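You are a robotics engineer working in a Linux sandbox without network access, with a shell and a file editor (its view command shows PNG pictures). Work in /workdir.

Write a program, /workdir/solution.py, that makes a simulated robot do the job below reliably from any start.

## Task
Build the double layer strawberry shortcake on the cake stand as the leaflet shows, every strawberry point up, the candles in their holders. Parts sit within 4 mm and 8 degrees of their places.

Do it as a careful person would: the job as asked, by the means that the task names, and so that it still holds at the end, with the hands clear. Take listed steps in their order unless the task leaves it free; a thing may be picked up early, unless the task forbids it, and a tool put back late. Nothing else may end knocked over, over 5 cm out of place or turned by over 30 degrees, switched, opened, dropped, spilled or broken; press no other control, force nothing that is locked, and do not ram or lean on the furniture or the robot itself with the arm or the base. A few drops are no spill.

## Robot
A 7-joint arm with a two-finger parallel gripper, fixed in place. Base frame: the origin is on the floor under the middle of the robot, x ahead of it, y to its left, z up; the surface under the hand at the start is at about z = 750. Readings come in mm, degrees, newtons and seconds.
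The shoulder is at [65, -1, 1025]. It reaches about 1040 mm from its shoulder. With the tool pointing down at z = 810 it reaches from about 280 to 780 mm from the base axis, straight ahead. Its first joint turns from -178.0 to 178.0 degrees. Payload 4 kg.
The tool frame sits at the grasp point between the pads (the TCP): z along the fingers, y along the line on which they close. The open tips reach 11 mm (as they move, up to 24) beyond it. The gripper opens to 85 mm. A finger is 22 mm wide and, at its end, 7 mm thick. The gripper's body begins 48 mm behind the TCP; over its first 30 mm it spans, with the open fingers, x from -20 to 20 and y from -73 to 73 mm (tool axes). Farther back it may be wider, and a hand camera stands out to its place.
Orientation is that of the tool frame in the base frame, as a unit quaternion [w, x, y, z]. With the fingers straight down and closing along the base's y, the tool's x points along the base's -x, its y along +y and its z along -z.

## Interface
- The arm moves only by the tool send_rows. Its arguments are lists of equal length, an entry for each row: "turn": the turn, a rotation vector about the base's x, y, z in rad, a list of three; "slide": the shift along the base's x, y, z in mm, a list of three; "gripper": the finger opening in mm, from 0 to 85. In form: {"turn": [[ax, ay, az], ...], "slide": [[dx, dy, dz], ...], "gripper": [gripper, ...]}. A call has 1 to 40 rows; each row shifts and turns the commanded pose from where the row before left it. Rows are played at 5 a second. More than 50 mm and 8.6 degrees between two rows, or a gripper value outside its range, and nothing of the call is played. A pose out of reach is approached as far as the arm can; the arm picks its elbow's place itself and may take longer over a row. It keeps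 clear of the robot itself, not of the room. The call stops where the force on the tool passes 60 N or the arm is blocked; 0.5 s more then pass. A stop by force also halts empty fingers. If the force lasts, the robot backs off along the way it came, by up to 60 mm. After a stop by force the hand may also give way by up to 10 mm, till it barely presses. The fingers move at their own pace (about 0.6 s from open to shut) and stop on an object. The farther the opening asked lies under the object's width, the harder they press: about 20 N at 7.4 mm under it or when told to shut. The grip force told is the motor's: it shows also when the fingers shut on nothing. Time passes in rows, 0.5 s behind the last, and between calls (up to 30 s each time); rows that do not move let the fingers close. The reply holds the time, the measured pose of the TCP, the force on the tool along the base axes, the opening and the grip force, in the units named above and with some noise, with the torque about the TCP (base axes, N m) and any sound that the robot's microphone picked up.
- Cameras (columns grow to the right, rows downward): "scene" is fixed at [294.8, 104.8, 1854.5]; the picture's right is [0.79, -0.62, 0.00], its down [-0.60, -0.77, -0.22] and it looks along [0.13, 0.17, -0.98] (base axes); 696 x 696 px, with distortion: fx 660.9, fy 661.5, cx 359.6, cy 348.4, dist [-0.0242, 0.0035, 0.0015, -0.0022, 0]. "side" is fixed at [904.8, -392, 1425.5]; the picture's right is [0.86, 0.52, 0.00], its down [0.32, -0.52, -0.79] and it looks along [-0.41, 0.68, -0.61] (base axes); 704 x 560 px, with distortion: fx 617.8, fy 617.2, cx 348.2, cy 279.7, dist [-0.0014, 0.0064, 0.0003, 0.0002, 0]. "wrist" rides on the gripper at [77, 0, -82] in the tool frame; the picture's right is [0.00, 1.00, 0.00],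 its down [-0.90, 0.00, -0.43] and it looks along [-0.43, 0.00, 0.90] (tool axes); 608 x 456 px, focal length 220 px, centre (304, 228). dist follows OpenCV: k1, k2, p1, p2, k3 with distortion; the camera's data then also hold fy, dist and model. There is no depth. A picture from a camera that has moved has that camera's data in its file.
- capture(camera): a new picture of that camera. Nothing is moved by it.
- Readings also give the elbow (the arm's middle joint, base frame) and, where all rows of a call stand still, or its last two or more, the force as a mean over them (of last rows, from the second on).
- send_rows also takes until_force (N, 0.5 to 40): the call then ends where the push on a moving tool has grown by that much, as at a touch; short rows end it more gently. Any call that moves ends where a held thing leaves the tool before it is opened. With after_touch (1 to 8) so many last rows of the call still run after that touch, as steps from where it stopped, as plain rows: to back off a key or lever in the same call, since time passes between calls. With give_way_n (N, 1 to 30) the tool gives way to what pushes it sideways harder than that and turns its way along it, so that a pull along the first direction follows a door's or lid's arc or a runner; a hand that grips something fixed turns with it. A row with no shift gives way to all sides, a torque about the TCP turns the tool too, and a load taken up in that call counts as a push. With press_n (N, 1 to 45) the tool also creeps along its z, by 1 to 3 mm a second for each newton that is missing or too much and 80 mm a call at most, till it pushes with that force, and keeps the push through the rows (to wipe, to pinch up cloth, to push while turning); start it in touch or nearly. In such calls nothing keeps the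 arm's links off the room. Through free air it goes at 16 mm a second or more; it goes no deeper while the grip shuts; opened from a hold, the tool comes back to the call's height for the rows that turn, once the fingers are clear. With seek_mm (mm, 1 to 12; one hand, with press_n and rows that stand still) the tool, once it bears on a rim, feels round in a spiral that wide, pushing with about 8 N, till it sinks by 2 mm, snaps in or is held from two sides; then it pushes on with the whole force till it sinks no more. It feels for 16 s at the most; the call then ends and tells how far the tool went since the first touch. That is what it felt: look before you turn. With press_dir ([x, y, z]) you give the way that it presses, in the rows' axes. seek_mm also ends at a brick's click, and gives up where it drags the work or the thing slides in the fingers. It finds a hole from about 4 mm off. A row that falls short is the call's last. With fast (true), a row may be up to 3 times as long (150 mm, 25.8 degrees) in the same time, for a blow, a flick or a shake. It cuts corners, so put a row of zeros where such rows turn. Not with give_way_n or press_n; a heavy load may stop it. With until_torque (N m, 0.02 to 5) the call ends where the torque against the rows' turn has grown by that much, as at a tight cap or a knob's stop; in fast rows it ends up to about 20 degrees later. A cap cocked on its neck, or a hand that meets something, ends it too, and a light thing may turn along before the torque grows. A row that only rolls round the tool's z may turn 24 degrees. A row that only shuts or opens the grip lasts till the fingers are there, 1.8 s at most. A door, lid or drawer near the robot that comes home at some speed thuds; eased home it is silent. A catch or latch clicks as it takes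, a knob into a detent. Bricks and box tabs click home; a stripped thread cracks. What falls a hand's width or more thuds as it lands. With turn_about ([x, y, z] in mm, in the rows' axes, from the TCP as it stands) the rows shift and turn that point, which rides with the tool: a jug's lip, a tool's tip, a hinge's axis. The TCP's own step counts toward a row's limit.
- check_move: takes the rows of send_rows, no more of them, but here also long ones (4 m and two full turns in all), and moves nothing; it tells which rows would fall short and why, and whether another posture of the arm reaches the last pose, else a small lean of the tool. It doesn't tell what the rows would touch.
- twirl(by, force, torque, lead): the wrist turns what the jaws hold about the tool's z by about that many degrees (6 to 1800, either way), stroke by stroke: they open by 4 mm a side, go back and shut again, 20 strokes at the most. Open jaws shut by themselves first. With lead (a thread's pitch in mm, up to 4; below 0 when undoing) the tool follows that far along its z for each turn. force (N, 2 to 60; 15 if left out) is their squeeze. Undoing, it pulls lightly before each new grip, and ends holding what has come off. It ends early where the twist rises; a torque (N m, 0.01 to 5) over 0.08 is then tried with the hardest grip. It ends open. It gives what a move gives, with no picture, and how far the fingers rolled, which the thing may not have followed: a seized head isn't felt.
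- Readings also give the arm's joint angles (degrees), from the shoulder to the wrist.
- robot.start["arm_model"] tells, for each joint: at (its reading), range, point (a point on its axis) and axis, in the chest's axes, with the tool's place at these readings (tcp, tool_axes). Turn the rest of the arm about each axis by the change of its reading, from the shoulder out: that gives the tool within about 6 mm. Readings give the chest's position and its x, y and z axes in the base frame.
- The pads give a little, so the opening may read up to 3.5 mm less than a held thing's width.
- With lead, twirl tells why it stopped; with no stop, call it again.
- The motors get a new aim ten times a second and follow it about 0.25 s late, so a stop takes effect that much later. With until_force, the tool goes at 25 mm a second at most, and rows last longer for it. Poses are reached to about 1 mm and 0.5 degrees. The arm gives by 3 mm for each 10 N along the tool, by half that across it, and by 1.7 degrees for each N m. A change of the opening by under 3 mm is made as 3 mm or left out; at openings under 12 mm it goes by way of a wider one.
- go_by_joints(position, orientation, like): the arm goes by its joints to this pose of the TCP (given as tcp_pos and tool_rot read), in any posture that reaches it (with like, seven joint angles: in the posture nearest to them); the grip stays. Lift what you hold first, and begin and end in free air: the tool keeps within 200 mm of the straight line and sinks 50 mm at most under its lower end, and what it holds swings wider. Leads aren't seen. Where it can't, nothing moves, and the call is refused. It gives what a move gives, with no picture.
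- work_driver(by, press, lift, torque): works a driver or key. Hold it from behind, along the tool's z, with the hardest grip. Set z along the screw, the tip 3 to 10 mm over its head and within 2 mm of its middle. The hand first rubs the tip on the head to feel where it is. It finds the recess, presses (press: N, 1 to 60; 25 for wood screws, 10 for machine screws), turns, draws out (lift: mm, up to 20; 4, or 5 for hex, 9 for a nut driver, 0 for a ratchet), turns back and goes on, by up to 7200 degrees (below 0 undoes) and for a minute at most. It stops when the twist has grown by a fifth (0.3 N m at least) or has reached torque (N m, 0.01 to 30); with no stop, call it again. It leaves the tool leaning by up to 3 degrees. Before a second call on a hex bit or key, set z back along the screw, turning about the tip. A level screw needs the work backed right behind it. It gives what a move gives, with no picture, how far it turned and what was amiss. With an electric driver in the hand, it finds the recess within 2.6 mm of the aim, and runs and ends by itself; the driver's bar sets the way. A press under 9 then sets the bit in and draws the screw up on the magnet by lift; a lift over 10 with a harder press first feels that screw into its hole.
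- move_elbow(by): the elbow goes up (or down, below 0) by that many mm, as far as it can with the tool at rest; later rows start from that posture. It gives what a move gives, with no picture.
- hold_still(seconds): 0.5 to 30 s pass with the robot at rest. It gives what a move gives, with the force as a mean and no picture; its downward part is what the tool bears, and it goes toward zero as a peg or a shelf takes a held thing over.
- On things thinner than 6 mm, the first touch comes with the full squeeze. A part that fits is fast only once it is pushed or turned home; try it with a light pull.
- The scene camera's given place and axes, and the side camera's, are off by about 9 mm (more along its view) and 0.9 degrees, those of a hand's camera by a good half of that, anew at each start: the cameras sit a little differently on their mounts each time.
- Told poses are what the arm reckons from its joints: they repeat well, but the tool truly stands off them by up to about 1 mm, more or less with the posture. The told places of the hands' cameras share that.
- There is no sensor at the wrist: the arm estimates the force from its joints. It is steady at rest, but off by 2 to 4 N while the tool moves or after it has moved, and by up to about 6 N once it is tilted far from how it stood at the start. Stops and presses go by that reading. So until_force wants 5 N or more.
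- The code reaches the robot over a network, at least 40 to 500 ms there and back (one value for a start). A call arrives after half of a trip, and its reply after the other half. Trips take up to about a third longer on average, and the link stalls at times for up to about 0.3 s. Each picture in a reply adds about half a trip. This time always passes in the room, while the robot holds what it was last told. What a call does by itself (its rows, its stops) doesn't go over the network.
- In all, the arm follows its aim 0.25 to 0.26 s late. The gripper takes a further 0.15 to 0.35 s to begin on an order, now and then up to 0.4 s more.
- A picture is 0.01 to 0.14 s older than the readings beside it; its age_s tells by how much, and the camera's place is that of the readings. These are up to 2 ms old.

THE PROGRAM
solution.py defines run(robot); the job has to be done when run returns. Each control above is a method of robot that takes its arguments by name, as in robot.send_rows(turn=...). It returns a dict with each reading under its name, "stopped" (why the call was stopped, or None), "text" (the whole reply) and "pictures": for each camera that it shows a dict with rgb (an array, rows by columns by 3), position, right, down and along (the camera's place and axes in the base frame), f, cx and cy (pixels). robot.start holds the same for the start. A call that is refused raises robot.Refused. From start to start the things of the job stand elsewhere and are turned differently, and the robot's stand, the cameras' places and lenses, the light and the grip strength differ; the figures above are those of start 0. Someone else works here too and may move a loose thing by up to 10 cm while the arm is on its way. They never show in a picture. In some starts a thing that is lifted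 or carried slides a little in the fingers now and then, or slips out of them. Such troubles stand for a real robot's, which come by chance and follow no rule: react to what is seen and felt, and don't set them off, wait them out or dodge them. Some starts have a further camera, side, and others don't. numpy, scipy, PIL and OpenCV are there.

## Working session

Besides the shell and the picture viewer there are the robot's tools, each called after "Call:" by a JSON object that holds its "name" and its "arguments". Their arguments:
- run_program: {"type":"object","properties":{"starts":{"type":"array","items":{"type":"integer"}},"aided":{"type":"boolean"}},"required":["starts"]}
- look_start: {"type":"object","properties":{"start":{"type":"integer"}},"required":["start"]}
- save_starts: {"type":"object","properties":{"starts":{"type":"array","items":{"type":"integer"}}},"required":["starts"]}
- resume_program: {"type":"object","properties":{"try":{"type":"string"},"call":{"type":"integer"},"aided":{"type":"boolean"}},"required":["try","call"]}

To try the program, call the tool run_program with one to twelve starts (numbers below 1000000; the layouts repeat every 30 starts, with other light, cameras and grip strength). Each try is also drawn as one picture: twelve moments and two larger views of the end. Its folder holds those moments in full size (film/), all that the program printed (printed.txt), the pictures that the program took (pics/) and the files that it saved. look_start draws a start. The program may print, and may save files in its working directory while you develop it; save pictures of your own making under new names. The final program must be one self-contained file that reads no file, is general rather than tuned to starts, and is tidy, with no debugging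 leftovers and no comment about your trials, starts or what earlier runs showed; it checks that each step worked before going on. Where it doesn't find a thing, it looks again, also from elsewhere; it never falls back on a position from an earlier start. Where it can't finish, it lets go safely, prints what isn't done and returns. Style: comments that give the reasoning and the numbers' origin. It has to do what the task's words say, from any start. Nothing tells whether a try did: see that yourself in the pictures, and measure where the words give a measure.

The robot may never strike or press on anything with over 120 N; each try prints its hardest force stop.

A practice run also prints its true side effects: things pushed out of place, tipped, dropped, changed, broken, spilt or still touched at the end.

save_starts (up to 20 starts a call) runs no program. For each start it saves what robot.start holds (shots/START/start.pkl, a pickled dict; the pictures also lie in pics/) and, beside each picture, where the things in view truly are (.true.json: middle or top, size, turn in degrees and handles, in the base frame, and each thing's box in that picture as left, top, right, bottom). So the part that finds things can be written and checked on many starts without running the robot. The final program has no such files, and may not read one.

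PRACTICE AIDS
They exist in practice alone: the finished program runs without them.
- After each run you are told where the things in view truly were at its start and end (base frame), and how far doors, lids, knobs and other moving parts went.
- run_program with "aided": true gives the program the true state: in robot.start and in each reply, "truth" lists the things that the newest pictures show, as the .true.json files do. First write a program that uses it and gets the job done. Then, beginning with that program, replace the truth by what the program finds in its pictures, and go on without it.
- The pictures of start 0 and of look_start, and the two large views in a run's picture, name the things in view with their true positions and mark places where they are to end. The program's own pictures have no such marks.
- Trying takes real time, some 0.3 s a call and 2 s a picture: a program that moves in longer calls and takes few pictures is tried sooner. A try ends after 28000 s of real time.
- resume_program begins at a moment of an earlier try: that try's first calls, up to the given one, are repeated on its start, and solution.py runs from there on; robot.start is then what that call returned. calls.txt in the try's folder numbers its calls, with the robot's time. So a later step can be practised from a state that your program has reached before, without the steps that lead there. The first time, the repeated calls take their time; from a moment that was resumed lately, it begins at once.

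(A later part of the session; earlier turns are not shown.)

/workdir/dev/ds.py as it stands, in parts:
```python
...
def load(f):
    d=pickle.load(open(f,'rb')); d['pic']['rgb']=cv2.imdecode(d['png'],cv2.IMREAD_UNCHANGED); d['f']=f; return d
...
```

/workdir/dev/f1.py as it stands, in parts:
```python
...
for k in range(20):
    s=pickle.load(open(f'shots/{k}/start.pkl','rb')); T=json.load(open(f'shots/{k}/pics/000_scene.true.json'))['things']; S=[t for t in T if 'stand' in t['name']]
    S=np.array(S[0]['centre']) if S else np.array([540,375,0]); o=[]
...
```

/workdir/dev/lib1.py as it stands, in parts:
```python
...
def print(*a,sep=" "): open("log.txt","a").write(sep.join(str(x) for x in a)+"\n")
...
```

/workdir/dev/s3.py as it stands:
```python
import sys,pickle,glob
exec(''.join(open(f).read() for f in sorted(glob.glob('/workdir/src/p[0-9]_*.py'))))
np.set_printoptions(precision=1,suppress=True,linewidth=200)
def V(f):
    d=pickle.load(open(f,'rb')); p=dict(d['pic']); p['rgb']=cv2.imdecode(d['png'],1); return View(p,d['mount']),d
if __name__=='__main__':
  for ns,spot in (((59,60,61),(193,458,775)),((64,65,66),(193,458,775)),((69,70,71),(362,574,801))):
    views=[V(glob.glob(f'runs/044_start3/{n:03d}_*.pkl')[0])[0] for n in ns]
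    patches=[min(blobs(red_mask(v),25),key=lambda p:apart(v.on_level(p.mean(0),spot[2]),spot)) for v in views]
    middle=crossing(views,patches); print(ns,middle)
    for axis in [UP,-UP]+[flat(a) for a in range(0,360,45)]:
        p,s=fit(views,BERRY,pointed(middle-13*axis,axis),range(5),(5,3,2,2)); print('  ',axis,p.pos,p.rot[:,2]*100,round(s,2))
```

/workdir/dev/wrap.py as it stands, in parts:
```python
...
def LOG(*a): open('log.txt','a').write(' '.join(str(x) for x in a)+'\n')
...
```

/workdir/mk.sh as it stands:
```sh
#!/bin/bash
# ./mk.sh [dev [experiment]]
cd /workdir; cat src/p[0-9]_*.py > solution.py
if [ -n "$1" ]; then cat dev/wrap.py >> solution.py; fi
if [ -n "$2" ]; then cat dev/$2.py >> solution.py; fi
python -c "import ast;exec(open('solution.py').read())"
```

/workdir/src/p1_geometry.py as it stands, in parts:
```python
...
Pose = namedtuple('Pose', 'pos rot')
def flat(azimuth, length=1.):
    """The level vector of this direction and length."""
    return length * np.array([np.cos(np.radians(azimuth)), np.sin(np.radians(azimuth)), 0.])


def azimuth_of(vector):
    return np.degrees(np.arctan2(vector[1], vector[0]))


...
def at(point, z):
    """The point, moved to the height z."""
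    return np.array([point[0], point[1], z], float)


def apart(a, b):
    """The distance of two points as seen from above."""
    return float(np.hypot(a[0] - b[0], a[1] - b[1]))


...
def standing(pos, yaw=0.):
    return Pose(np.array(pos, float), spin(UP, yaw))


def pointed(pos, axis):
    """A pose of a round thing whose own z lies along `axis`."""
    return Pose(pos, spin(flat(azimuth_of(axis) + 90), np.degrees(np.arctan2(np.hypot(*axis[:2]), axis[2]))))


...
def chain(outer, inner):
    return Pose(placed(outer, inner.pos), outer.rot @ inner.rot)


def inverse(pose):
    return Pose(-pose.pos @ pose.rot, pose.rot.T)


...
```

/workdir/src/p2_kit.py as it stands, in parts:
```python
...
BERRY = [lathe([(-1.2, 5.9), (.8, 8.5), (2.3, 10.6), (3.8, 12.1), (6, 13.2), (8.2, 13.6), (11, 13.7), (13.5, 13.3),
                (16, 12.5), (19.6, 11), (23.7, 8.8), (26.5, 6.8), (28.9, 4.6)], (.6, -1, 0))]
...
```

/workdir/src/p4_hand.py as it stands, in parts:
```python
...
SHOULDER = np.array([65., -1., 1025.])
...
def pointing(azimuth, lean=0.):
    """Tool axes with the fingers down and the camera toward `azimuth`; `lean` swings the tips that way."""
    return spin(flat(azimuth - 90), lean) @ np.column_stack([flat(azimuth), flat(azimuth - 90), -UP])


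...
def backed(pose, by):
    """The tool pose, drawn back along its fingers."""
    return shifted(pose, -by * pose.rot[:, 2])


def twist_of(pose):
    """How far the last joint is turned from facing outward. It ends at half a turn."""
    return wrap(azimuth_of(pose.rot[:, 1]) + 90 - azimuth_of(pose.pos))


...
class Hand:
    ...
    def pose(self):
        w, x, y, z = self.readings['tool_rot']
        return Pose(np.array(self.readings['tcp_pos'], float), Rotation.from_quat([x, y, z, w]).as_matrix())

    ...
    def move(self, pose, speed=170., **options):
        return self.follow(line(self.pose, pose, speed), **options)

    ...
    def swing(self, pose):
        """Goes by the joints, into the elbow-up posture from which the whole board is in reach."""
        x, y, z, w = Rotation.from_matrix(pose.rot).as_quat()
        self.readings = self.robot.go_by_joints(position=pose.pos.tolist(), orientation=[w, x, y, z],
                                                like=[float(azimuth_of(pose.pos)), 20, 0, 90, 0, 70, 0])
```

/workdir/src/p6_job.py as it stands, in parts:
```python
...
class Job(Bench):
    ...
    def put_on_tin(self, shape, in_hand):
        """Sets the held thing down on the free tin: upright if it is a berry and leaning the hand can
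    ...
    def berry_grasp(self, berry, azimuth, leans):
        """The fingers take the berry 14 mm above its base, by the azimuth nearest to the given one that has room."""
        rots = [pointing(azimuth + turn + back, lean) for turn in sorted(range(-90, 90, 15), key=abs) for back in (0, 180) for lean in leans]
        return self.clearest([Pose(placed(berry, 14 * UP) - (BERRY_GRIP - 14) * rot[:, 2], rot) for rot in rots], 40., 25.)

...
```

```bash
cd /workdir; grep -n "place_top" runs/052_start3/log.txt | head -2; grep "= error\|STOP\|RAISE" runs/052_start3/log.txt | head -30; sed -n '/> place_top/,$p' runs/052_start3/log.txt | cut -c1-200
```

```text
173:> place_top c208 t386
  = error 0.31
  = error 0.49
  = error 0.51
  = error 0.41
  = error 0.54
  = error 0.57
  = error 0.38
  = error 0.94
  = error 0.72
  = error 0.78
  = error 1.72
  RAISE place_berry Dropped('the berry cannot be taken from above')
  RAISE put_on_tin Trouble('a place is out of reach')
  RAISE recover_berry Trouble('a place is out of reach')
  RAISE fill Trouble('a place is out of reach')
> place_top c208 t386
#40 c210 t390 find_layer [719.8, 170.1, 931.2] w85.1/0.1 F [-0.4, 0.5, -0.6]
    fit find_layer TOP [765.8 180.9 827.9] moved [ 0. -0.  0.] yaw -34.9 tilt 0.0 share 0.81 | vs truth [-1.2 -0.1 -0.1] tilt 0 yaw -35.0
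> pinch_holder c210 t390
#41 c212 t394 pinch_holder [779.0, 199.9, 880.0] w26.5/0.1 F [-1.4, -1.6, 0.7]
    fit pinch_holder TOP [766.3 181.  827.9] moved [0.4 0.1 0. ] yaw -34.9 tilt 0.0 share 0.58 | vs truth [-0.7  0.  -0.1] tilt 0 yaw -35.0
  grip pinch_holder 10.6 -> 14.5/16.1 Fz 1.3
  grip pinch_holder -1 -> 12.9/7.1 Fz 1.4
  grip pinch_holder -1 -> 12.9/6.5 Fz 1.2
  grip carry_top 26.0 -> 26.5/0.0 Fz 0.2
  grip carry_top -1 -> 26.5/0.1 Fz 0.1
#42 c227 t439 find_layer [497.1, 331.3, 1005.5] w85.1/0.0 F [1.7, -0.7, -0.3]
    fit find_layer TOP [545.7 363.9 894.4] moved [0.1 0.  0. ] yaw -45.3 tilt 0.0 share 0.81 | vs truth [-0.3 -0.1 -0.6] tilt 0 yaw -45.0
> nudge c227 t439 [  6.8 -26.1   0. ] [1.  0.9 0. ]
  = nudge [546.8 364.8 894.4] yaw -45.0 axis [  0.   0. 100.] [([546.0, 364.0, 883.0], -45.0, 0)]
#43 c234 t458 find_layer [495.7, 330.8, 1004.3] w85.1/0.1 F [1.0, 0.7, -1.8]
    fit find_layer TOP [547.2 364.9 894.4] moved [0.1 0.  0. ] yaw -44.7 tilt 0.0 share 0.81 | vs truth [-0.8 -0.1 -0.6] tilt 0 yaw -45.0
> fill c234 t458
> place_berry c234 t458
#44 c236 t465 pick_berry [680.9, -39.7, 852.9] w39.6/0.1 F [-0.3, 1.6, 1.9]
    fit pick_berry BERRY [680.6 -40.5 761.9] moved [-0.2 -0.3  0. ] yaw 0.0 tilt 0.0 share 0.95 | vs truth [ 47.6 -54.5  -0.1] tilt 0
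  grip take_berry 27.2 -> 27.6/0.1 Fz -0.2
  grip take_berry -1 -> 27.6/0.2 Fz -0.3
  grip take_berry 33.3 -> 33.6/0.0 Fz -0.3
  grip take_berry 27.0 -> 27.1/0.5 Fz -0.2
  grip take_berry -1 -> 27.1/1.5 Fz -0.1
#45 c248 t483 place_berry [598.3, 314.2, 965.0] w27.1/1.0 F [-0.4, -1.5, -0.3]
    fit place_berry BERRY [598.  314.7 934.4] moved [-0.2  0.2  0. ] yaw 31.4 tilt 0.2 share 0.71 | vs truth [ -2.    2.7 109.4] tilt 0
    fit place_berry TOP [546.8 365.  894.4] moved [-0.3  0.1  0. ] yaw -44.9 tilt 0.0 share 0.51 | vs truth [-1.2 -0.  -0.6] tilt 0 yaw -45.0
  grip place_berry 37.0 -> 37.3/0.0 Fz 1.6
#46 c253 t490 place_berry [598.2, 313.3, 970.2] w37.3/0.0 F [-1.4, -1.0, -1.0]
    fit place_berry BERRY [597.3 314.2 894.4] moved [-0.5 -0.   0. ] yaw 0.0 tilt 0.0 share 0.89 | vs truth [-2.7  2.2 69.4] tilt 0
    fit place_berry TOP [546.9 365.  894.4] moved [-0.2  0.1  0. ] yaw -44.8 tilt 0.0 share 0.57 | vs truth [-1.1  0.  -0.6] tilt 0 yaw -45.0
  = error 0.72
> fill c253 t490
> place_berry c253 t490
#47 c255 t494 pick_berry [584.8, 67.7, 852.9] w40.0/0.0 F [-0.6, 0.3, 0.2]
    fit pick_berry BERRY [584.1  66.9 761.9] moved [-0.3 -0.2  0. ] yaw 0.0 tilt 0.0 share 0.94 | vs truth [-0.9 -0.1 -0.1] tilt 0
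  grip take_berry 27.3 -> 28.1/1.4 Fz 1.4
  grip take_berry -1 -> 28.1/1.5 Fz 1.3
#48 c264 t508 place_berry [616.2, 383.9, 965.7] w28.1/0.8 F [0.0, -2.3, 0.1]
    fit place_berry BERRY [616.  383.6 934.2] moved [-0.5 -0.4 -0. ] yaw 25.1 tilt 0.4 share 0.72 | vs truth [-0.1 -0.5 -0.8] tilt 0
    fit place_berry TOP [547.  364.5 894.4] moved [-0.2 -0.4  0. ] yaw -44.7 tilt 0.0 share 0.58 | vs truth [-1.  -0.5 -0.6] tilt 0 yaw -45.0
  grip place_berry 37.0 -> 36.8/0.0 Fz 2.0
#49 c272 t519 place_berry [617.3, 383.8, 972.4] w36.8/0.0 F [0.0, -0.7, -0.5]
    fit place_berry BERRY [616.6 383.  894.4] moved [ 0.2 -0.4  0. ] yaw 0.0 tilt 0.0 share 0.81 | vs truth [-0.4 -1.  -1.6] tilt 0
    fit place_berry TOP [547.2 364.7 894.4] moved [ 0.1 -0.2  0. ] yaw -44.6 tilt 0.0 share 0.59 | vs truth [-0.8 -0.3 -0.6] tilt 0 yaw -45.0
  = error 0.78
> fill c272 t519
> place_berry c272 t519
#50 c274 t527 pick_berry [632.5, 14.7, 852.0] w39.6/0.0 F [-0.5, 1.4, 1.6]
    fit pick_berry BERRY [633.1  13.8 761.9] moved [ 0.1 -0.3  0. ] yaw 0.0 tilt 0.0 share 0.95 | vs truth [ 0.1 -0.2 -0.1] tilt 0
  grip take_berry 27.3 -> 27.6/0.1 Fz 0.4
  grip take_berry -1 -> 27.6/0.0 Fz 0.4
  grip take_berry 33.4 -> 33.6/0.2 Fz 0.5
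  grip take_berry 27.1 -> 27.1/0.7 Fz 0.5
  grip take_berry -1 -> 27.1/0.4 Fz 0.6
  grip take_berry 33.4 -> 33.1/0.0 Fz 0.5
  grip take_berry 26.9 -> 27.6/0.8 Fz 0.4
  grip take_berry -1 -> 27.6/0.8 Fz 0.4
#51 c289 t550 place_berry [565.5, 435.0, 965.2] w27.6/1.3 F [-0.2, -2.0, -0.3]
    fit place_berry BERRY [565.4 435.2 933.9] moved [-0.2  0.5 -0. ] yaw 35.6 tilt 0.3 share 0.79 | vs truth [-0.6  0.2 -0.1] tilt 0
    fit place_berry TOP [547.5 364.9 894.4] moved [0.3 0.  0. ] yaw -44.7 tilt 0.0 share 0.50 | vs truth [-0.5 -0.1 -0.6] tilt 0 yaw -45.0
  grip place_berry 37.0 -> 37.5/0.1 Fz 1.4
#52 c297 t560 place_berry [565.3, 433.9, 971.2] w37.5/0.0 F [0.7, -1.4, 0.2]
    fit place_berry BERRY [564.2 435.2 894.4] moved [-1.6  0.6  0. ] yaw 0.0 tilt 0.0 share 0.83 | vs truth [-0.8  0.2 -1.6] tilt 0
    fit place_berry TOP [547.5 365.1 894.4] moved [0.3 0.1 0. ] yaw -44.8 tilt 0.0 share 0.51 | vs truth [-0.5  0.1 -0.6] tilt 0 yaw -45.0
  = error 1.72
> place_berry c297 t560
  RAISE place_berry Dropped('the berry cannot be taken from above')
> recover_berry c297 t560
#53 c298 t560 find_stray [565.3, 433.9, 971.2] w37.5/0.0 F [0.7, -1.4, 0.2]
> inspect c298 t560
#54 c300 t565 inspect [424.6, 464.8, 979.1] w60.5/0.0 F [1.9, -1.1, 1.0]
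#55 c302 t567 inspect [562.4, 431.9, 979.1] w60.5/0.1 F [-0.8, 0.1, 1.1]
#56 c304 t570 inspect [559.0, 289.6, 979.5] w60.5/0.1 F [-1.4, 0.2, 1.4]
  = inspect [564.1 435.3 896.4] yaw 0.1 axis [ 6.8 -3.  99.7] [([565.0, 435.0, 911.0], 149.0, 0)]
  grip take_berry 27.2 -> 28.1/0.9 Fz 1.7
  grip take_berry -1 -> 28.1/0.9 Fz 1.8
> put_on_tin c313 t588
  RAISE put_on_tin Trouble('a place is out of reach')
  RAISE recover_berry Trouble('a place is out of reach')
  RAISE fill Trouble('a place is out of reach')
  grip let_go 39.6 -> 39.6/0.1 Fz 4.6
```

View /workdir/runs/052_start3/film.png

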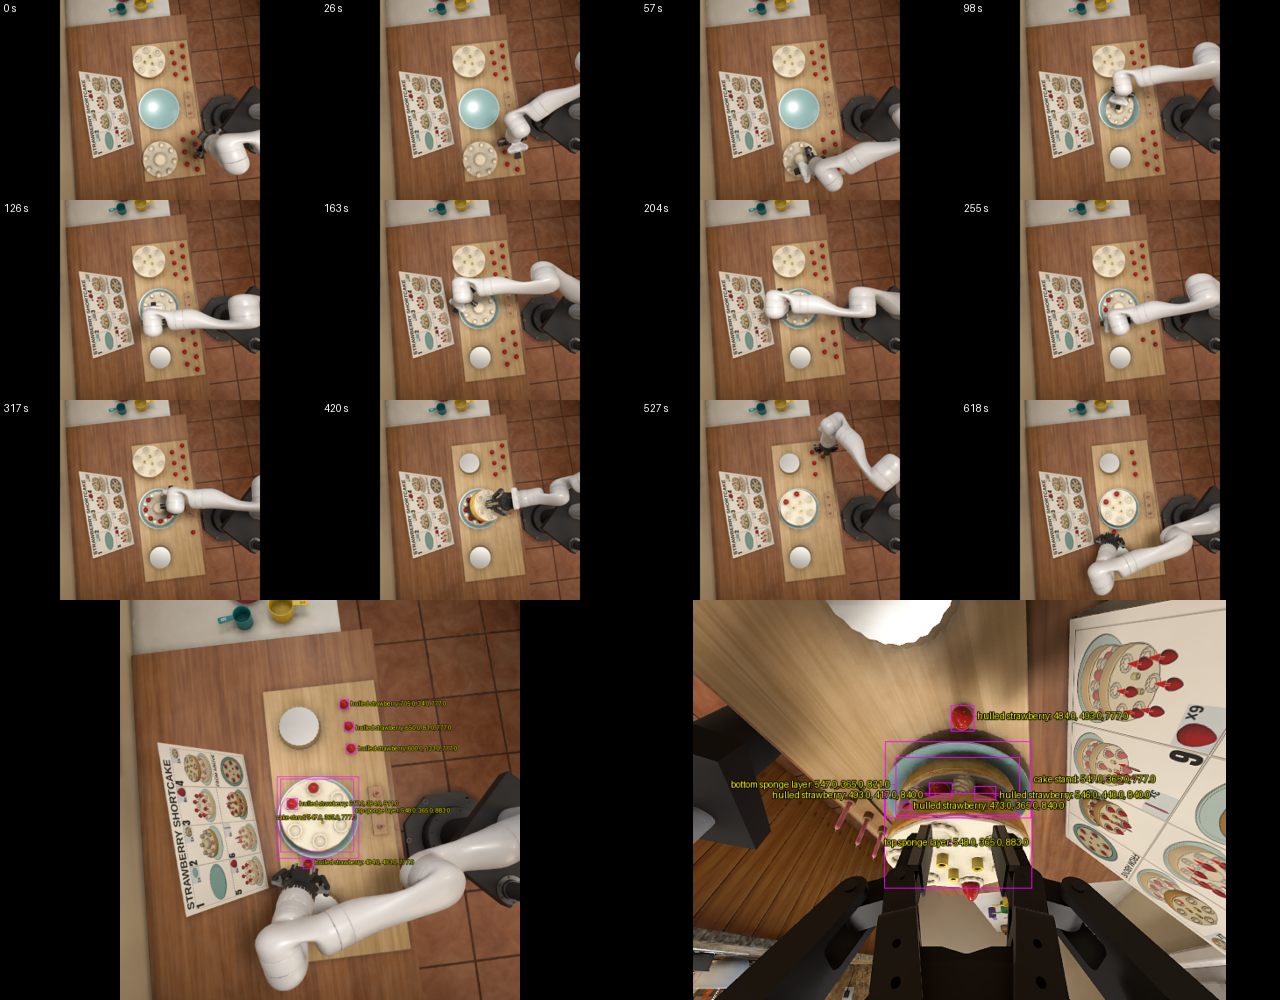

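```bash
cd /workdir && ls -l --time-style=full-iso runs/052_start3 | awk '{print $7,$9}' | sort | cut -c1-8,19- | head -80 | column -c 200; nproc; uptime; ls -l --time-style=full-iso runs/051_*/log.txt runs/05[01]*/film.png runs/04[0-9]*/film.png | awk '{print $7,$9}'; sed -n '1,172p' runs/052_start3/log.txt | grep "^>" | head -40
```

```text
2
 04:26:17 up 10:26,  0 users,  load average: 0.00, 0.00, 0.00
00:00:00.000000000 runs/040_start13/film.png
00:00:00.000000000 runs/040_start3/film.png
00:00:00.000000000 runs/040_start5/film.png
00:00:00.000000000 runs/041_start3/film.png
00:00:00.000000000 runs/042_start3/film.png
00:00:00.000000000 runs/043_start3/film.png
00:00:00.000000000 runs/044_start3/film.png
00:00:00.000000000 runs/045_start3/film.png
00:00:00.000000000 runs/046_start3/film.png
00:00:00.000000000 runs/047_start3/film.png
00:00:00.000000000 runs/048_start3/film.png
00:00:00.000000000 runs/049_start3/film.png
00:00:00.000000000 runs/050_start3/film.png
00:00:00.000000000 runs/051_start13/film.png
04:03:17.006997124 runs/051_start13/log.txt
00:00:00.000000000 runs/051_start3/film.png
04:03:00.836242607 runs/051_start3/log.txt
> survey c0 t0
> place_bottom c22 t59
> nudge c37 t109 [25.9 75.7  0. ] [ 2.2 -0.8  0. ]
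> nudge c42 t120 [-33.   72.9   0. ] [2.1 1.9 0. ]
> fill c49 t138
> place_berry c49 t138
> fill c68 t172
> place_berry c68 t172
> fill c87 t204
> place_berry c87 t204
> fill c109 t237
> place_berry c109 t237
> fill c125 t262
> place_berry c125 t262
> fill c144 t291
> place_berry c144 t291
> fill c163 t322
> place_berry c163 t322
> fill c180 t348
> place_berry c180 t348
> check_berries c206 t383bash: column: command not found
```

```bash
cd /workdir && ls -l --time-style=full-iso runs/052_start3 | awk '{print substr($7,1,8),$9}' | sort | paste - - - - | head -30;  ls -ld --time-style=full-iso runs/04[0-9]* runs/05* | awk '{print substr($7,1,8),$9}' | paste - - - -; for r in runs/04[4-9]* runs/05*; do echo $r $(tail -1 $r/calls.txt) $(ls $r/pics | grep -c png); done
```

```text
 	00:00:00 calls.txt	00:00:00 film.png	04:07:23 solution.py
04:07:33 001_overview.pkl	04:07:39 002_calibrate_camera.pkl	04:07:45 003_calibrate_camera.pkl	04:07:52 004_calibrate_camera.pkl
04:07:58 005_calibrate_camera.pkl	04:08:02 006_calibrate_camera.pkl	04:08:07 007_calibrate_camera.pkl	04:08:14 008_find_layer.pkl
04:08:20 009_find_stand.pkl	04:08:26 010_find_layer.pkl	04:08:28 state_022_place_bottom.pk	04:08:35 011_draw_bottom.pkl
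04:10:38 012_find_layer.pkl	04:11:27 013_find_layer.pkl	04:11:27 state_049_fill.pk	04:11:36 014_pick_berry.pkl
04:12:09 015_place_berry.pkl	04:12:30 016_place_berry.pkl	04:12:30 state_068_fill.pk	04:12:36 017_pick_berry.pkl
04:12:54 018_place_berry.pkl	04:13:11 019_place_berry.pkl	04:13:11 state_087_fill.pk	04:13:17 020_pick_berry.pkl
04:13:39 021_place_berry.pkl	04:13:50 022_place_berry.pkl	04:13:50 state_109_fill.pk	04:13:55 023_pick_berry.pkl
04:14:09 024_place_berry.pkl	04:14:29 025_place_berry.pkl	04:14:29 state_125_fill.pk	04:14:35 026_pick_berry.pkl
04:15:02 027_place_berry.pkl	04:15:24 028_place_berry.pkl	04:15:24 state_144_fill.pk	04:15:32 029_pick_berry.pkl
04:15:58 030_place_berry.pkl	04:16:19 031_place_berry.pkl	04:16:19 state_163_fill.pk	04:16:26 032_pick_berry.pkl
04:16:49 033_place_berry.pkl	04:17:11 034_place_berry.pkl	04:17:11 state_180_fill.pk	04:17:16 035_pick_berry.pkl
04:17:52 036_place_berry.pkl	04:18:01 037_shows_held.pkl	04:18:14 038_place_berry.pkl	04:18:19 039_check_berries.pkl
04:18:19 state_208_place_top.pk	04:18:26 040_find_layer.pkl	04:18:32 041_pinch_holder.pkl	04:20:03 042_find_layer.pkl
04:20:25 043_find_layer.pkl	04:20:25 state_234_fill.pk	04:20:32 044_pick_berry.pkl	04:21:04 045_place_berry.pkl
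04:21:19 046_place_berry.pkl	04:21:19 state_253_fill.pk	04:21:25 047_pick_berry.pkl	04:21:51 048_place_berry.pkl
04:22:10 049_place_berry.pkl	04:22:10 state_272_fill.pk	04:22:20 050_pick_berry.pkl	04:22:54 051_place_berry.pkl
04:23:10 052_place_berry.pkl	04:23:11 053_find_stray.pkl	04:23:15 054_inspect.pkl	04:23:18 055_inspect.pkl
04:23:22 056_inspect.pkl	04:23:22 pics	04:24:38 log.txt	04:24:50 printed.txt
04:25:51 film			
00:46:23 runs/040_start13	00:45:57 runs/040_start3	00:47:02 runs/040_start5	01:08:47 runs/041_start3
01:21:00 runs/042_start3	01:41:02 runs/043_start3	01:55:46 runs/044_start3	02:05:12 runs/045_start3
02:06:52 runs/046_start3	02:08:32 runs/047_start3	02:33:27 runs/048_start3	03:10:39 runs/049_start3
03:41:36 runs/050_start3	04:04:08 runs/051_start13	04:03:51 runs/051_start3	04:25:51 runs/052_start3
runs/044_start3 305 566.0 s send_rows 74
runs/045_start3 101 232.1 s hold_still 0
runs/046_start3 98 226.8 s capture 1
runs/047_start3 121 234.4 s hold_still 20
runs/048_start3 445 610.5 s send_rows 16
runs/049_start3 972 1222.7 s send_rows 12
runs/050_start3 871 1045.5 s send_rows 9
runs/051_start13 464 683.5 s send_rows 10
runs/051_start3 485 623.4 s send_rows 16
runs/052_start3 319 617.9 s send_rows 59ls: cannot access 'runs/045_start3/pics': No such file or directory
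```

```bash
cd /workdir && for r in runs/019_* runs/036_* runs/038_* runs/040_* runs/051_*; do echo $r $(ls -l --time-style=full-iso $r | grep -v "00:00:00" | awk 'NR>1{print substr($7,1,8)}' | sort | sed -n '1p;$p' | tr '\n' ' ') $(tail -1 $r/calls.txt); done
```

```text
runs/019_start11 19:55:40 20:10:24 292 631.8 s capture
runs/019_start13 19:55:04 20:12:00 303 654.8 s capture
runs/019_start2 19:55:03 20:10:14 289 574.5 s capture
runs/019_start3 19:55:44 20:11:17 309 586.5 s capture
runs/019_start4 19:55:43 20:11:39 307 634.3 s capture
runs/019_start5 19:55:03 20:11:36 305 608.6 s capture
runs/019_start6 19:55:40 20:11:16 295 613.6 s capture
runs/019_start7 19:55:02 20:10:30 291 592.2 s capture
runs/036_start13 22:57:07 22:58:35 15 50.1 s capture
runs/036_start2 22:57:09 22:58:34 15 47.9 s capture
runs/036_start5 22:57:07 22:58:29 15 47.9 s capture
runs/036_start6 22:57:07 22:58:33 15 48.3 s capture
runs/038_start11 23:39:27 23:59:04 229 709.0 s send_rows
runs/038_start3 23:39:27 23:57:36 251 672.7 s send_rows
runs/038_start5 23:39:27 23:59:49 243 682.6 s send_rows
runs/040_start13 00:16:14 00:46:23 491 1215.8 s send_rows
runs/040_start3 00:16:13 00:45:57 491 1115.1 s send_rows
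runs/040_start5 00:16:13 00:47:02 488 1150.9 s send_rows
runs/051_start13 03:43:27 04:04:08 464 683.5 s send_rows
runs/051_start3 03:43:32 04:03:51 485 623.4 s send_rows
```

```bash
cd /workdir && tail -12 runs/052_start3/calls.txt; cat > dev/s4.py <<'E'
exec(open('dev/s3.py').read().split("if __name__")[0])
import json
class Fake:
    Refused=RuntimeError
    def __init__(s,pose,w=40): s.pose=pose; s.w=w; s.start=s.rd()
    def rd(s):
        x,y,z,w=Rotation.from_matrix(s.pose.rot).as_quat(); return dict(tcp_pos=s.pose.pos,tool_rot=[w,x,y,z],width=s.w,grip_force=1.,stopped=None)
    def send_rows(s,turn,slide,gripper,**k):
        print('rows',len(turn))
        for t,d in zip(turn,slide):
            s.pose=Pose(s.pose.pos+d,Rotation.from_rotvec(t).as_matrix()@s.pose.rot)
            print('  ',s.pose.pos,s.pose.rot[:,2]*100,round(np.linalg.norm(backed(s.pose,310).pos-SHOULDER)),round(twist_of(s.pose)))
        return s.rd()
def restore(job,path):
    d=pickle.load(open(path,'rb')); job.hand.opening=d.pop('opening')
    for k,v in d.items(): setattr(job,k,Pose(*v) if isinstance(v,tuple) else v)
if __name__=='__main__':
    job=Job(Fake(standing([0,0,0.]))); restore(job,'runs/052_start3/state_272_fill.pk')
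    berry=pointed(np.array([564.1,435.3,896.4]),np.array([.068,-.03,.997]))
    g=job.berry_grasp(berry,azimuth_of(berry.rot[:,2]),(0,25,-20)); print(g)
    job.robot.pose=backed(g,25); job.hand.readings=job.robot.rd(); job.look=lambda:None
    job.put_on_tin(BERRY,chain(inverse(g),berry))
    for k in range(20):
        T=json.load(open(f'shots/{k}/pics/000_scene.true.json'))['things']
        for t in T:
            if 'stand' in t['name']: c=np.array(t['centre']); print(k,c,t['yaw'],round(apart(c,(60,0))),max(round(np.linalg.norm(at(c+flat(t['yaw']+60*j,72),925.4+310)-(60,0,1025))) for j in range(6)))
E
python dev/s4.py
```

```text
308 581.4 s send_rows
309 582.6 s send_rows
310 583.8 s send_rows
311 585.0 s send_rows
312 586.1 s hold_still
313 587.9 s send_rows
314 590.9 s send_rows
315 599.5 s send_rows
316 608.1 s send_rows
317 609.9 s send_rows
318 611.5 s send_rows
319 617.9 s send_rows
Pose(pos=array([559.7, 437.2, 926.3]), rot=array([[-0.9,  0.4,  0.3],
       [ 0.4,  0.9, -0.1],
       [-0.3, -0. , -0.9]]))
rows 24
   [551.9 440.7 952.2] [ 31.3 -13.8 -94. ] 659 118
   [550.9 441.5 952.2] [ 31.2 -14.1 -94. ] 660 117
   [547.8 444.  952.2] [ 30.8 -15.2 -93.9] 663 115
   [542.8 448.1 952.2] [ 30.1 -16.8 -93.9] 668 112
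   [535.8 453.7 952.2] [ 29.1 -19.  -93.8] 675 107
   [527.2 460.6 952.1] [ 27.5 -21.6 -93.7] 685 102
   [517.1 468.8 952.1] [ 25.5 -24.5 -93.5] 696 96
   [505.7 478.1 952. ] [ 22.9 -27.5 -93.4] 708 88
   [493.2 488.1 952. ] [ 19.7 -30.5 -93.2] 722 80
   [480.  498.8 944. ] [ 16.  -33.2 -93. ] 735 72
   [466.3 509.8 926.4] [ 11.8 -35.5 -92.7] 744 63
   [452.5 521.  908.7] [  7.3 -37.3 -92.5] 754 54
   [438.9 532.1 891.1] [  2.7 -38.5 -92.3] 763 46
   [425.7 542.7 879.4] [ -1.9 -39.1 -92. ] 772 37
   [413.2 552.8 872.4] [ -6.2 -39.1 -91.8] 780 29
   [401.8 562.  866. ] [-10.2 -38.7 -91.7] 786 22
   [391.6 570.2 860.4] [-13.6 -38.  -91.5] 790 16
   [383.  577.2 855.6] [-16.5 -37.1 -91.4] 794 10
   [376.1 582.8 851.7] [-18.8 -36.2 -91.3] 796 6
   [371.1 586.8 848.9] [-20.4 -35.5 -91.2] 797 3
   [368.  589.3 847.2] [-21.4 -35.1 -91.2] 797 1
   [367.  590.2 846.6] [-21.7 -34.9 -91.2] 798 0
   [367.  590.2 846.6] [-21.7 -34.9 -91.2] 798 0
   [367.  590.2 846.6] [-21.7 -34.9 -91.2] 798 0
rows 9
   [367.  590.2 845.4] [-21.7 -34.9 -91.2] 798 0
   [367.  590.2 841.9] [-21.7 -34.9 -91.2] 797 0
   [367.  590.2 836.9] [-21.7 -34.9 -91.2] 796 0
   [367.  590.2 831.3] [-21.7 -34.9 -91.2] 796 0
   [367.  590.2 826.3] [-21.7 -34.9 -91.2] 795 0
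   [367.  590.2 822.8] [-21.7 -34.9 -91.2] 795 0
   [367.  590.2 821.6] [-21.7 -34.9 -91.2] 795 0
   [367.  590.2 821.6] [-21.7 -34.9 -91.2] 795 0
   [367.  590.2 821.6] [-21.7 -34.9 -91.2] 795 0
rows 3
   [367.  590.2 821.6] [-21.7 -34.9 -91.2] 795 0
   [367.  590.2 821.6] [-21.7 -34.9 -91.2] 795 0
   [367.  590.2 821.6] [-21.7 -34.9 -91.2] 795 0
rows 8
   [367.6 591.2 824.3] [-21.7 -34.9 -91.2] 796 0
   [369.4 594.1 831.8] [-21.7 -34.9 -91.2] 800 0
   [371.8 598.  842.1] [-21.7 -34.9 -91.2] 806 0
   [374.3 601.9 852.4] [-21.7 -34.9 -91.2] 812 0
   [376.1 604.8 859.9] [-21.7 -34.9 -91.2] 817 0
   [376.7 605.9 862.6] [-21.7 -34.9 -91.2] 818 0
   [376.7 605.9 862.6] [-21.7 -34.9 -91.2] 818 0
   [376.7 605.9 862.6] [-21.7 -34.9 -91.2] 818 0
rows 11
   [376.7 605.9 862.6] [-21.7 -34.9 -91.2] 818 0
   [375.  603.1 864.1] [-20.6 -33.1 -92.1] 809 0
   [370.  595.  868.2] [-17.4 -28.  -94.4] 783 0
   [362.5 583.  874.4] [-12.5 -20.1 -97.2] 744 0
   [353.7 568.9 881.7] [ -6.6 -10.5 -99.2] 697 0
   [344.9 554.8 889. ] [  -0.5   -0.9 -100. ] 649 0
   [337.5 542.8 895.2] [  4.6   7.4 -99.6] 608 0
   [332.5 534.7 899.3] [  8.   12.8 -98.9] 581 0
   [330.8 531.9 900.8] [  9.2  14.7 -98.5] 571 0
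   [330.8 531.9 900.8] [  9.2  14.7 -98.5] 571 0
   [330.8 531.9 900.8] [  9.2  14.7 -98.5] 571 0
0 [547. 365. 777.] -45.0 609 708
1 [544. 365. 777.] -45.0 606 706
2 [532. 380. 777.] -44.0 606 705
3 [547. 365. 777.] -45.0 609 708
4 [547. 365. 777.] -45.0 609 708
5 [539. 379. 777.] -45.0 611 709
6 [547. 365. 777.] -45.0 609 708
7 [570. 347. 777.] -45.0 617 717
8 [535. 376. 777.] -45.0 606 705
9 [534. 375. 777.] -45.0 604 703
10 [556. 353. 777.] -45.0 609 709
11 [547. 365. 777.] -45.0 609 708
12 [547. 365. 777.] -45.0 609 708
13 [547. 365. 777.] -45.0 609 708
14 [545. 370. 777.] -45.0 610 709
15 [541. 374. 777.] -46.0 609 708
16 [547. 365. 777.] -45.0 609 708
17 [547. 365. 777.] -45.0 609 708
18 [547. 365. 777.] -45.0 609 708
19 [547. 365. 777.] -45.0 609 708
```

```bash
cd /workdir && python - <<'E'
import pickle,glob,numpy as np
for r in sorted(glob.glob('runs/018_*')+glob.glob('runs/019_*')+glob.glob('runs/017_*')):
    fs=sorted(glob.glob(r+'/[0-9]*.pkl')); seen={}
    for f in fs:
        T=pickle.load(open(f,'rb')).get('truth',[]); top=[t for t in T if 'top' in t['name']]
        if not top: continue
        top=top[0]; c=np.array(top['centre'])
        for t in T:
            if 'straw' in t['name'] and 905<t['centre'][2]<916:
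                d=np.array(t['centre'])-c; a=np.radians(top['yaw']+60*np.arange(6)); e=np.hypot(d[0]-72*np.cos(a),d[1]-72*np.sin(a))
                seen[e.argmin()]=(round(float(e.min()),1),t['tilt'],t['centre'][2])
    print(r,c,list(seen.values()))
E
cat runs/052_start3/pics/*wrist.true.json 2>/dev/null | head -c 600; ls runs/052_start3/pics | head -5
```

```text
000_scene.json
000_scene.png
000_side.json
000_side.png
000_wrist.jsonTraceback (most recent call last):
  File "<stdin>", line 12, in <module>
NameError: name 'c' is not defined
```

```bash
cd /workdir && python - <<'E'
import pickle,glob,numpy as np
for r in sorted(glob.glob('runs/018_*')+glob.glob('runs/019_*')+glob.glob('runs/052_*')):
    fs=sorted(glob.glob(r+'/[0-9]*.pkl')); seen={}; c=None
    for f in fs:
        T=pickle.load(open(f,'rb')).get('truth',[]) or []; top=[t for t in T if 'top' in t['name']]
        if not top: continue
        top=top[0]; c=np.array(top['centre'])
        for t in T:
            if 'straw' in t['name'] and 905<t['centre'][2]<916:
                d=np.array(t['centre'])-c; a=np.radians(top['yaw']+60*np.arange(6)); e=np.hypot(d[0]-72*np.cos(a),d[1]-72*np.sin(a))
                seen[e.argmin()]=(round(float(e.min()),1),t['tilt'],t['centre'][2])
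    print(r,c,list(seen.values()))
E
```

```text
runs/018_start1 [544. 367. 883.] [(1.2, 0, 911.0), (1.2, 0, 911.0), (0.6, 0, 911.0), (1.0, 0, 911.0), (0.3, 0, 911.0)]
runs/019_start11 [757. 180. 816.] []
runs/019_start13 [648. 268. 843.] []
runs/019_start2 [531. 380. 882.] [(0.7, 0, 909.0), (0.9, 0, 909.0), (1.2, 1, 909.0), (1.2, 0, 909.0), (0.2, 0, 909.0)]
runs/019_start3 [547. 366. 883.] [(0.4, 0, 911.0), (0.2, 0, 911.0), (0.3, 0, 911.0), (0.7, 0, 911.0), (0.2, 0, 911.0)]
runs/019_start4 [544. 364. 883.] [(1.9, 0, 911.0), (0.7, 0, 911.0), (0.8, 0, 911.0), (0.8, 0, 911.0)]
runs/019_start5 [539. 379. 883.] [(0.2, 0, 911.0), (1.2, 0, 911.0), (0.6, 0, 911.0), (0.2, 0, 911.0), (0.9, 0, 911.0)]
runs/019_start6 [545. 363. 883.] [(0.5, 0, 911.0), (2.6, 0, 911.0), (1.3, 0, 911.0), (1.5, 0, 911.0), (1.7, 0, 911.0)]
runs/019_start7 [569. 345. 883.] [(0.3, 0, 911.0), (1.0, 0, 911.0), (0.8, 0, 911.0), (1.9, 0, 911.0), (1.0, 0, 911.0)]
runs/052_start3 [548. 365. 883.] [(0.7, 0, 911.0), (1.7, 0, 911.0)]
```

```bash
cd /workdir && cat > dev/e4.py <<'E'
def experiment(robot):
    job=Job(robot); hand=job.hand; R=robot.r
    hand.swing(Pose(np.array([500,330,980.]),pointing(35)))
    for z in (930,1000):
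      for d in (715,722,728,732,736,745):
        dz=z+310-1025; p=np.array([60,0,z])+flat(37,np.sqrt(d*d-dz*dz)); goal=Pose(p,pointing(35))
        r=R.check_move(turn=[[0,0,0]],slide=[(p-hand.pose.pos).tolist()],gripper=[85]); LOG(z,d,p,r['text'][:250].replace('\n',' '))
    for d in (715,724,730,734,745,715):
        z=1000; dz=z+310-1025; p=np.array([60,0,z])+flat(37,np.sqrt(d*d-dz*dz)); t=hand.readings['time']
        try: hand.move(Pose(p,pointing(35)))
        except Trouble as e: LOG(e)
        LOG(d,hand.pose.pos-p,hand.pose.rot[:,2]*100,hand.readings['joint angles'],hand.readings['stopped'],hand.readings['force'],round(hand.readings['time']-t,1),hand.readings['text'][:200].replace('\n',' '))
E
./mk.sh dev e4
```

```text
(no output)
```

Call:
{"name": "run_program", "arguments": {"starts": [7], "aided": true}}

```text
start 7: the program ran to its end; ended at 20 s after 19 calls; force stops 0; side effects: none; picture: runs/053_start7/film.png
truly, at the start (base frame, mm): cake stand middle [570.0, 347.0, 777.0], turned -45.0 degrees; bottom sponge layer middle [387.0, 567.0, 825.0], turned -35.0 degrees; top sponge layer middle [788.0, 163.0, 816.0], turned -35.0 degrees; hulled strawberry middle [320.0, 332.0, 777.0], turned -45.0 degrees; hulled strawberry middle [342.0, 404.0, 777.0], turned 2.0 degrees; hulled strawberry middle [267.0, 380.0, 777.0], turned 49.0 degrees; hulled strawberry middle [290.0, 455.0, 777.0], turned 96.0 degrees; hulled strawberry middle [219.0, 435.0, 777.0], turned 143.0 degrees; hulled strawberry middle [236.0, 502.0, 777.0], turned -170.0 degrees; hulled strawberry middle [171.0, 488.0, 777.0], turned -123.0 degrees; hulled strawberry middle [552.0, 97.0, 777.0], turned -76.0 degrees; hulled strawberry middle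 [622.0, 115.0, 777.0], turned -29.0 degrees; hulled strawberry middle [606.0, 49.0, 777.0], turned 18.0 degrees; hulled strawberry middle [671.0, 63.0, 777.0], turned 65.0 degrees; hulled strawberry middle [655.0, -4.0, 777.0], turned 112.0 degrees; hulled strawberry middle [726.0, 16.0, 777.0], turned 159.0 degrees
truly, at the end (base frame, mm): cake stand middle [570.0, 347.0, 777.0], turned -45.0 degrees; bottom sponge layer middle [387.0, 567.0, 825.0], turned -35.0 degrees; top sponge layer middle [788.0, 163.0, 816.0], turned -35.0 degrees; hulled strawberry middle [320.0, 332.0, 777.0], turned -45.0 degrees; hulled strawberry middle [342.0, 404.0, 777.0], turned 2.0 degrees; hulled strawberry middle [267.0, 380.0, 777.0], turned 49.0 degrees; hulled strawberry middle [290.0, 455.0, 777.0], turned 96.0 degrees; hulled strawberry middle [219.0, 435.0, 777.0], turned 143.0 degrees; hulled strawberry middle [236.0, 502.0, 777.0], turned -170.0 degrees; hulled strawberry middle [171.0, 488.0, 777.0], turned -123.0 degrees; hulled strawberry middle [552.0, 97.0, 777.0], turned -76.0 degrees; hulled strawberry middle [622.0, 115.0, 777.0], turned -29.0 degrees; hulled strawberry middle [606.0, 49.0, 777.0], turned 18.0 degrees; hulled strawberry middle [671.0, 63.0, 777.0], turned 65.0 degrees; hulled strawberry middle [655.0, -4.0, 777.0], turned 112.0 degrees; hulled strawberry middle [726.0, 16.0, 777.0], turned 159.0 degrees
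```

```bash
cd /workdir && cat runs/053*/log.txt | cut -c1-420
```

```text
930 715 [604.6 410.4 930. ] every row is in reach
930 722 [610.5 414.8 930. ] every row is in reach
930 728 [615.5 418.6 930. ] every row is in reach
930 732 [618.8 421.1 930. ] every row is in reach
930 736 [622.2 423.6 930. ] every row is in reach
930 745 [629.7 429.3 930. ] would fall short: row 1 (row 1: joint 4 at its end (1 is at the shoulder); short by 9.0 mm and 0.0 degrees; no clear posture reaches the last pose from here; it does with the tool turned by [9.0, -12.0, 0.0] degrees about the base axes)
1000 715 [ 583.7  394.6 1000. ] every row is in reach
1000 722 [ 589.8  399.2 1000. ] every row is in reach
1000 728 [ 595.   403.2 1000. ] every row is in reach
1000 732 [ 598.5  405.8 1000. ] every row is in reach
1000 736 [ 601.9  408.4 1000. ] every row is in reach
1000 745 [ 609.7  414.2 1000. ] would fall short: row 1 (row 1: joint 4 at its end (1 is at the shoulder); short by 9.0 mm and 0.0 degrees; no clear posture reaches the last pose from here; it does with the tool turned by [9.0, -12.0, 0.0] degrees about the base axes)
715 [ 0.3 -1.4 -0.4] [  -0.3    0.1 -100. ] [40.6, 54.8, 17.3, 28.1, -14.3, 98.2, 2.4] None [-2.3, -1.4, 0.3] 5.0 time: 13.0 tcp_pos: [584.0, 393.2, 999.6] tool_rot: [-0.001, 0.954, 0.3, -0.001] force: [-2.3, -1.4, 0.3] mean force: [-2.49, -1.14, 0.2] torque: [0.1, -0.34, 0.06] width: 85.2 grip_force: 0.0 joint a
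724 [-0.5  0.8 -0.4] [   0.6   -0.5 -100. ] [40.1, 57.9, 17.3, 21.3, -14.5, 101.6, 1.3] None [-1.7, -0.4, -0.3] 1.3 time: 14.3 tcp_pos: [591.0, 401.3, 999.6] tool_rot: [0.003, 0.954, 0.301, 0.002] force: [-1.7, -0.4, -0.3] mean force: [-1.54, -0.69, -0.19] torque: [0.05, -0.24, 0.09] width: 85.2 grip_force: 0.0 joi
730 [ 0.3 -0.3  0. ] [  -0.1    0.2 -100. ] [38.8, 60.8, 16.8, 14.5, -15.3, 105.2, 0.5] None [-1.3, 0.5, 2.3] 1.3 time: 15.6 tcp_pos: [597.0, 404.2, 1000.0] tool_rot: [-0.001, 0.954, 0.301, 0.0] force: [-1.3, 0.5, 2.3] mean force: [-1.69, 0.45, 1.23] torque: [-0.06, -0.09, 0.09] width: 85.2 grip_force: 0.1 joint 
734 [-0.2 -0.1  0.4] [   0.1    0.3 -100. ] [38.0, 63.3, 16.7, 8.6, -15.8, 108.3, -0.5] None [-0.6, -0.7, -0.1] 1.4 time: 17.0 tcp_pos: [600.0, 407.0, 1000.4] tool_rot: [-0.001, 0.954, 0.301, 0.001] force: [-0.6, -0.7, -0.1] mean force: [-0.81, -0.74, 0.19] torque: [0.08, -0.07, 0.07] width: 85.2 grip_force: 0.0 jo
a place is out of reach
745 [-9.2 -6.7  0.3] [  -0.1    0.2 -100. ] [37.5, 65.0, 16.7, 4.6, -16.2, 110.6, -1.1] None [-3.1, -0.8, -0.6] 1.1 time: 18.1 tcp_pos: [600.5, 407.5, 1000.3] tool_rot: [-0.001, 0.954, 0.301, 0.0] force: [-3.1, -0.8, -0.6] torque: [0.14, -0.43, 0.03] width: 85.2 grip_force: 0.0 joint angles: [37.5, 65.0, 16.7, 4.6,
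715 [ 0.7 -0.2  0.1] [   0.1    0.3 -100. ] [40.6, 54.9, 17.2, 27.6, -14.2, 98.3, 2.3] None [0.9, 0.5, -0.7] 1.6 time: 19.7 tcp_pos: [584.4, 394.4, 1000.1] tool_rot: [-0.001, 0.954, 0.301, 0.001] force: [0.9, 0.5, -0.7] mean force: [0.45, 0.45, -0.8] torque: [0.04, 0.1, 0.02] width: 85.2 grip_force: 0.1 joint an
```

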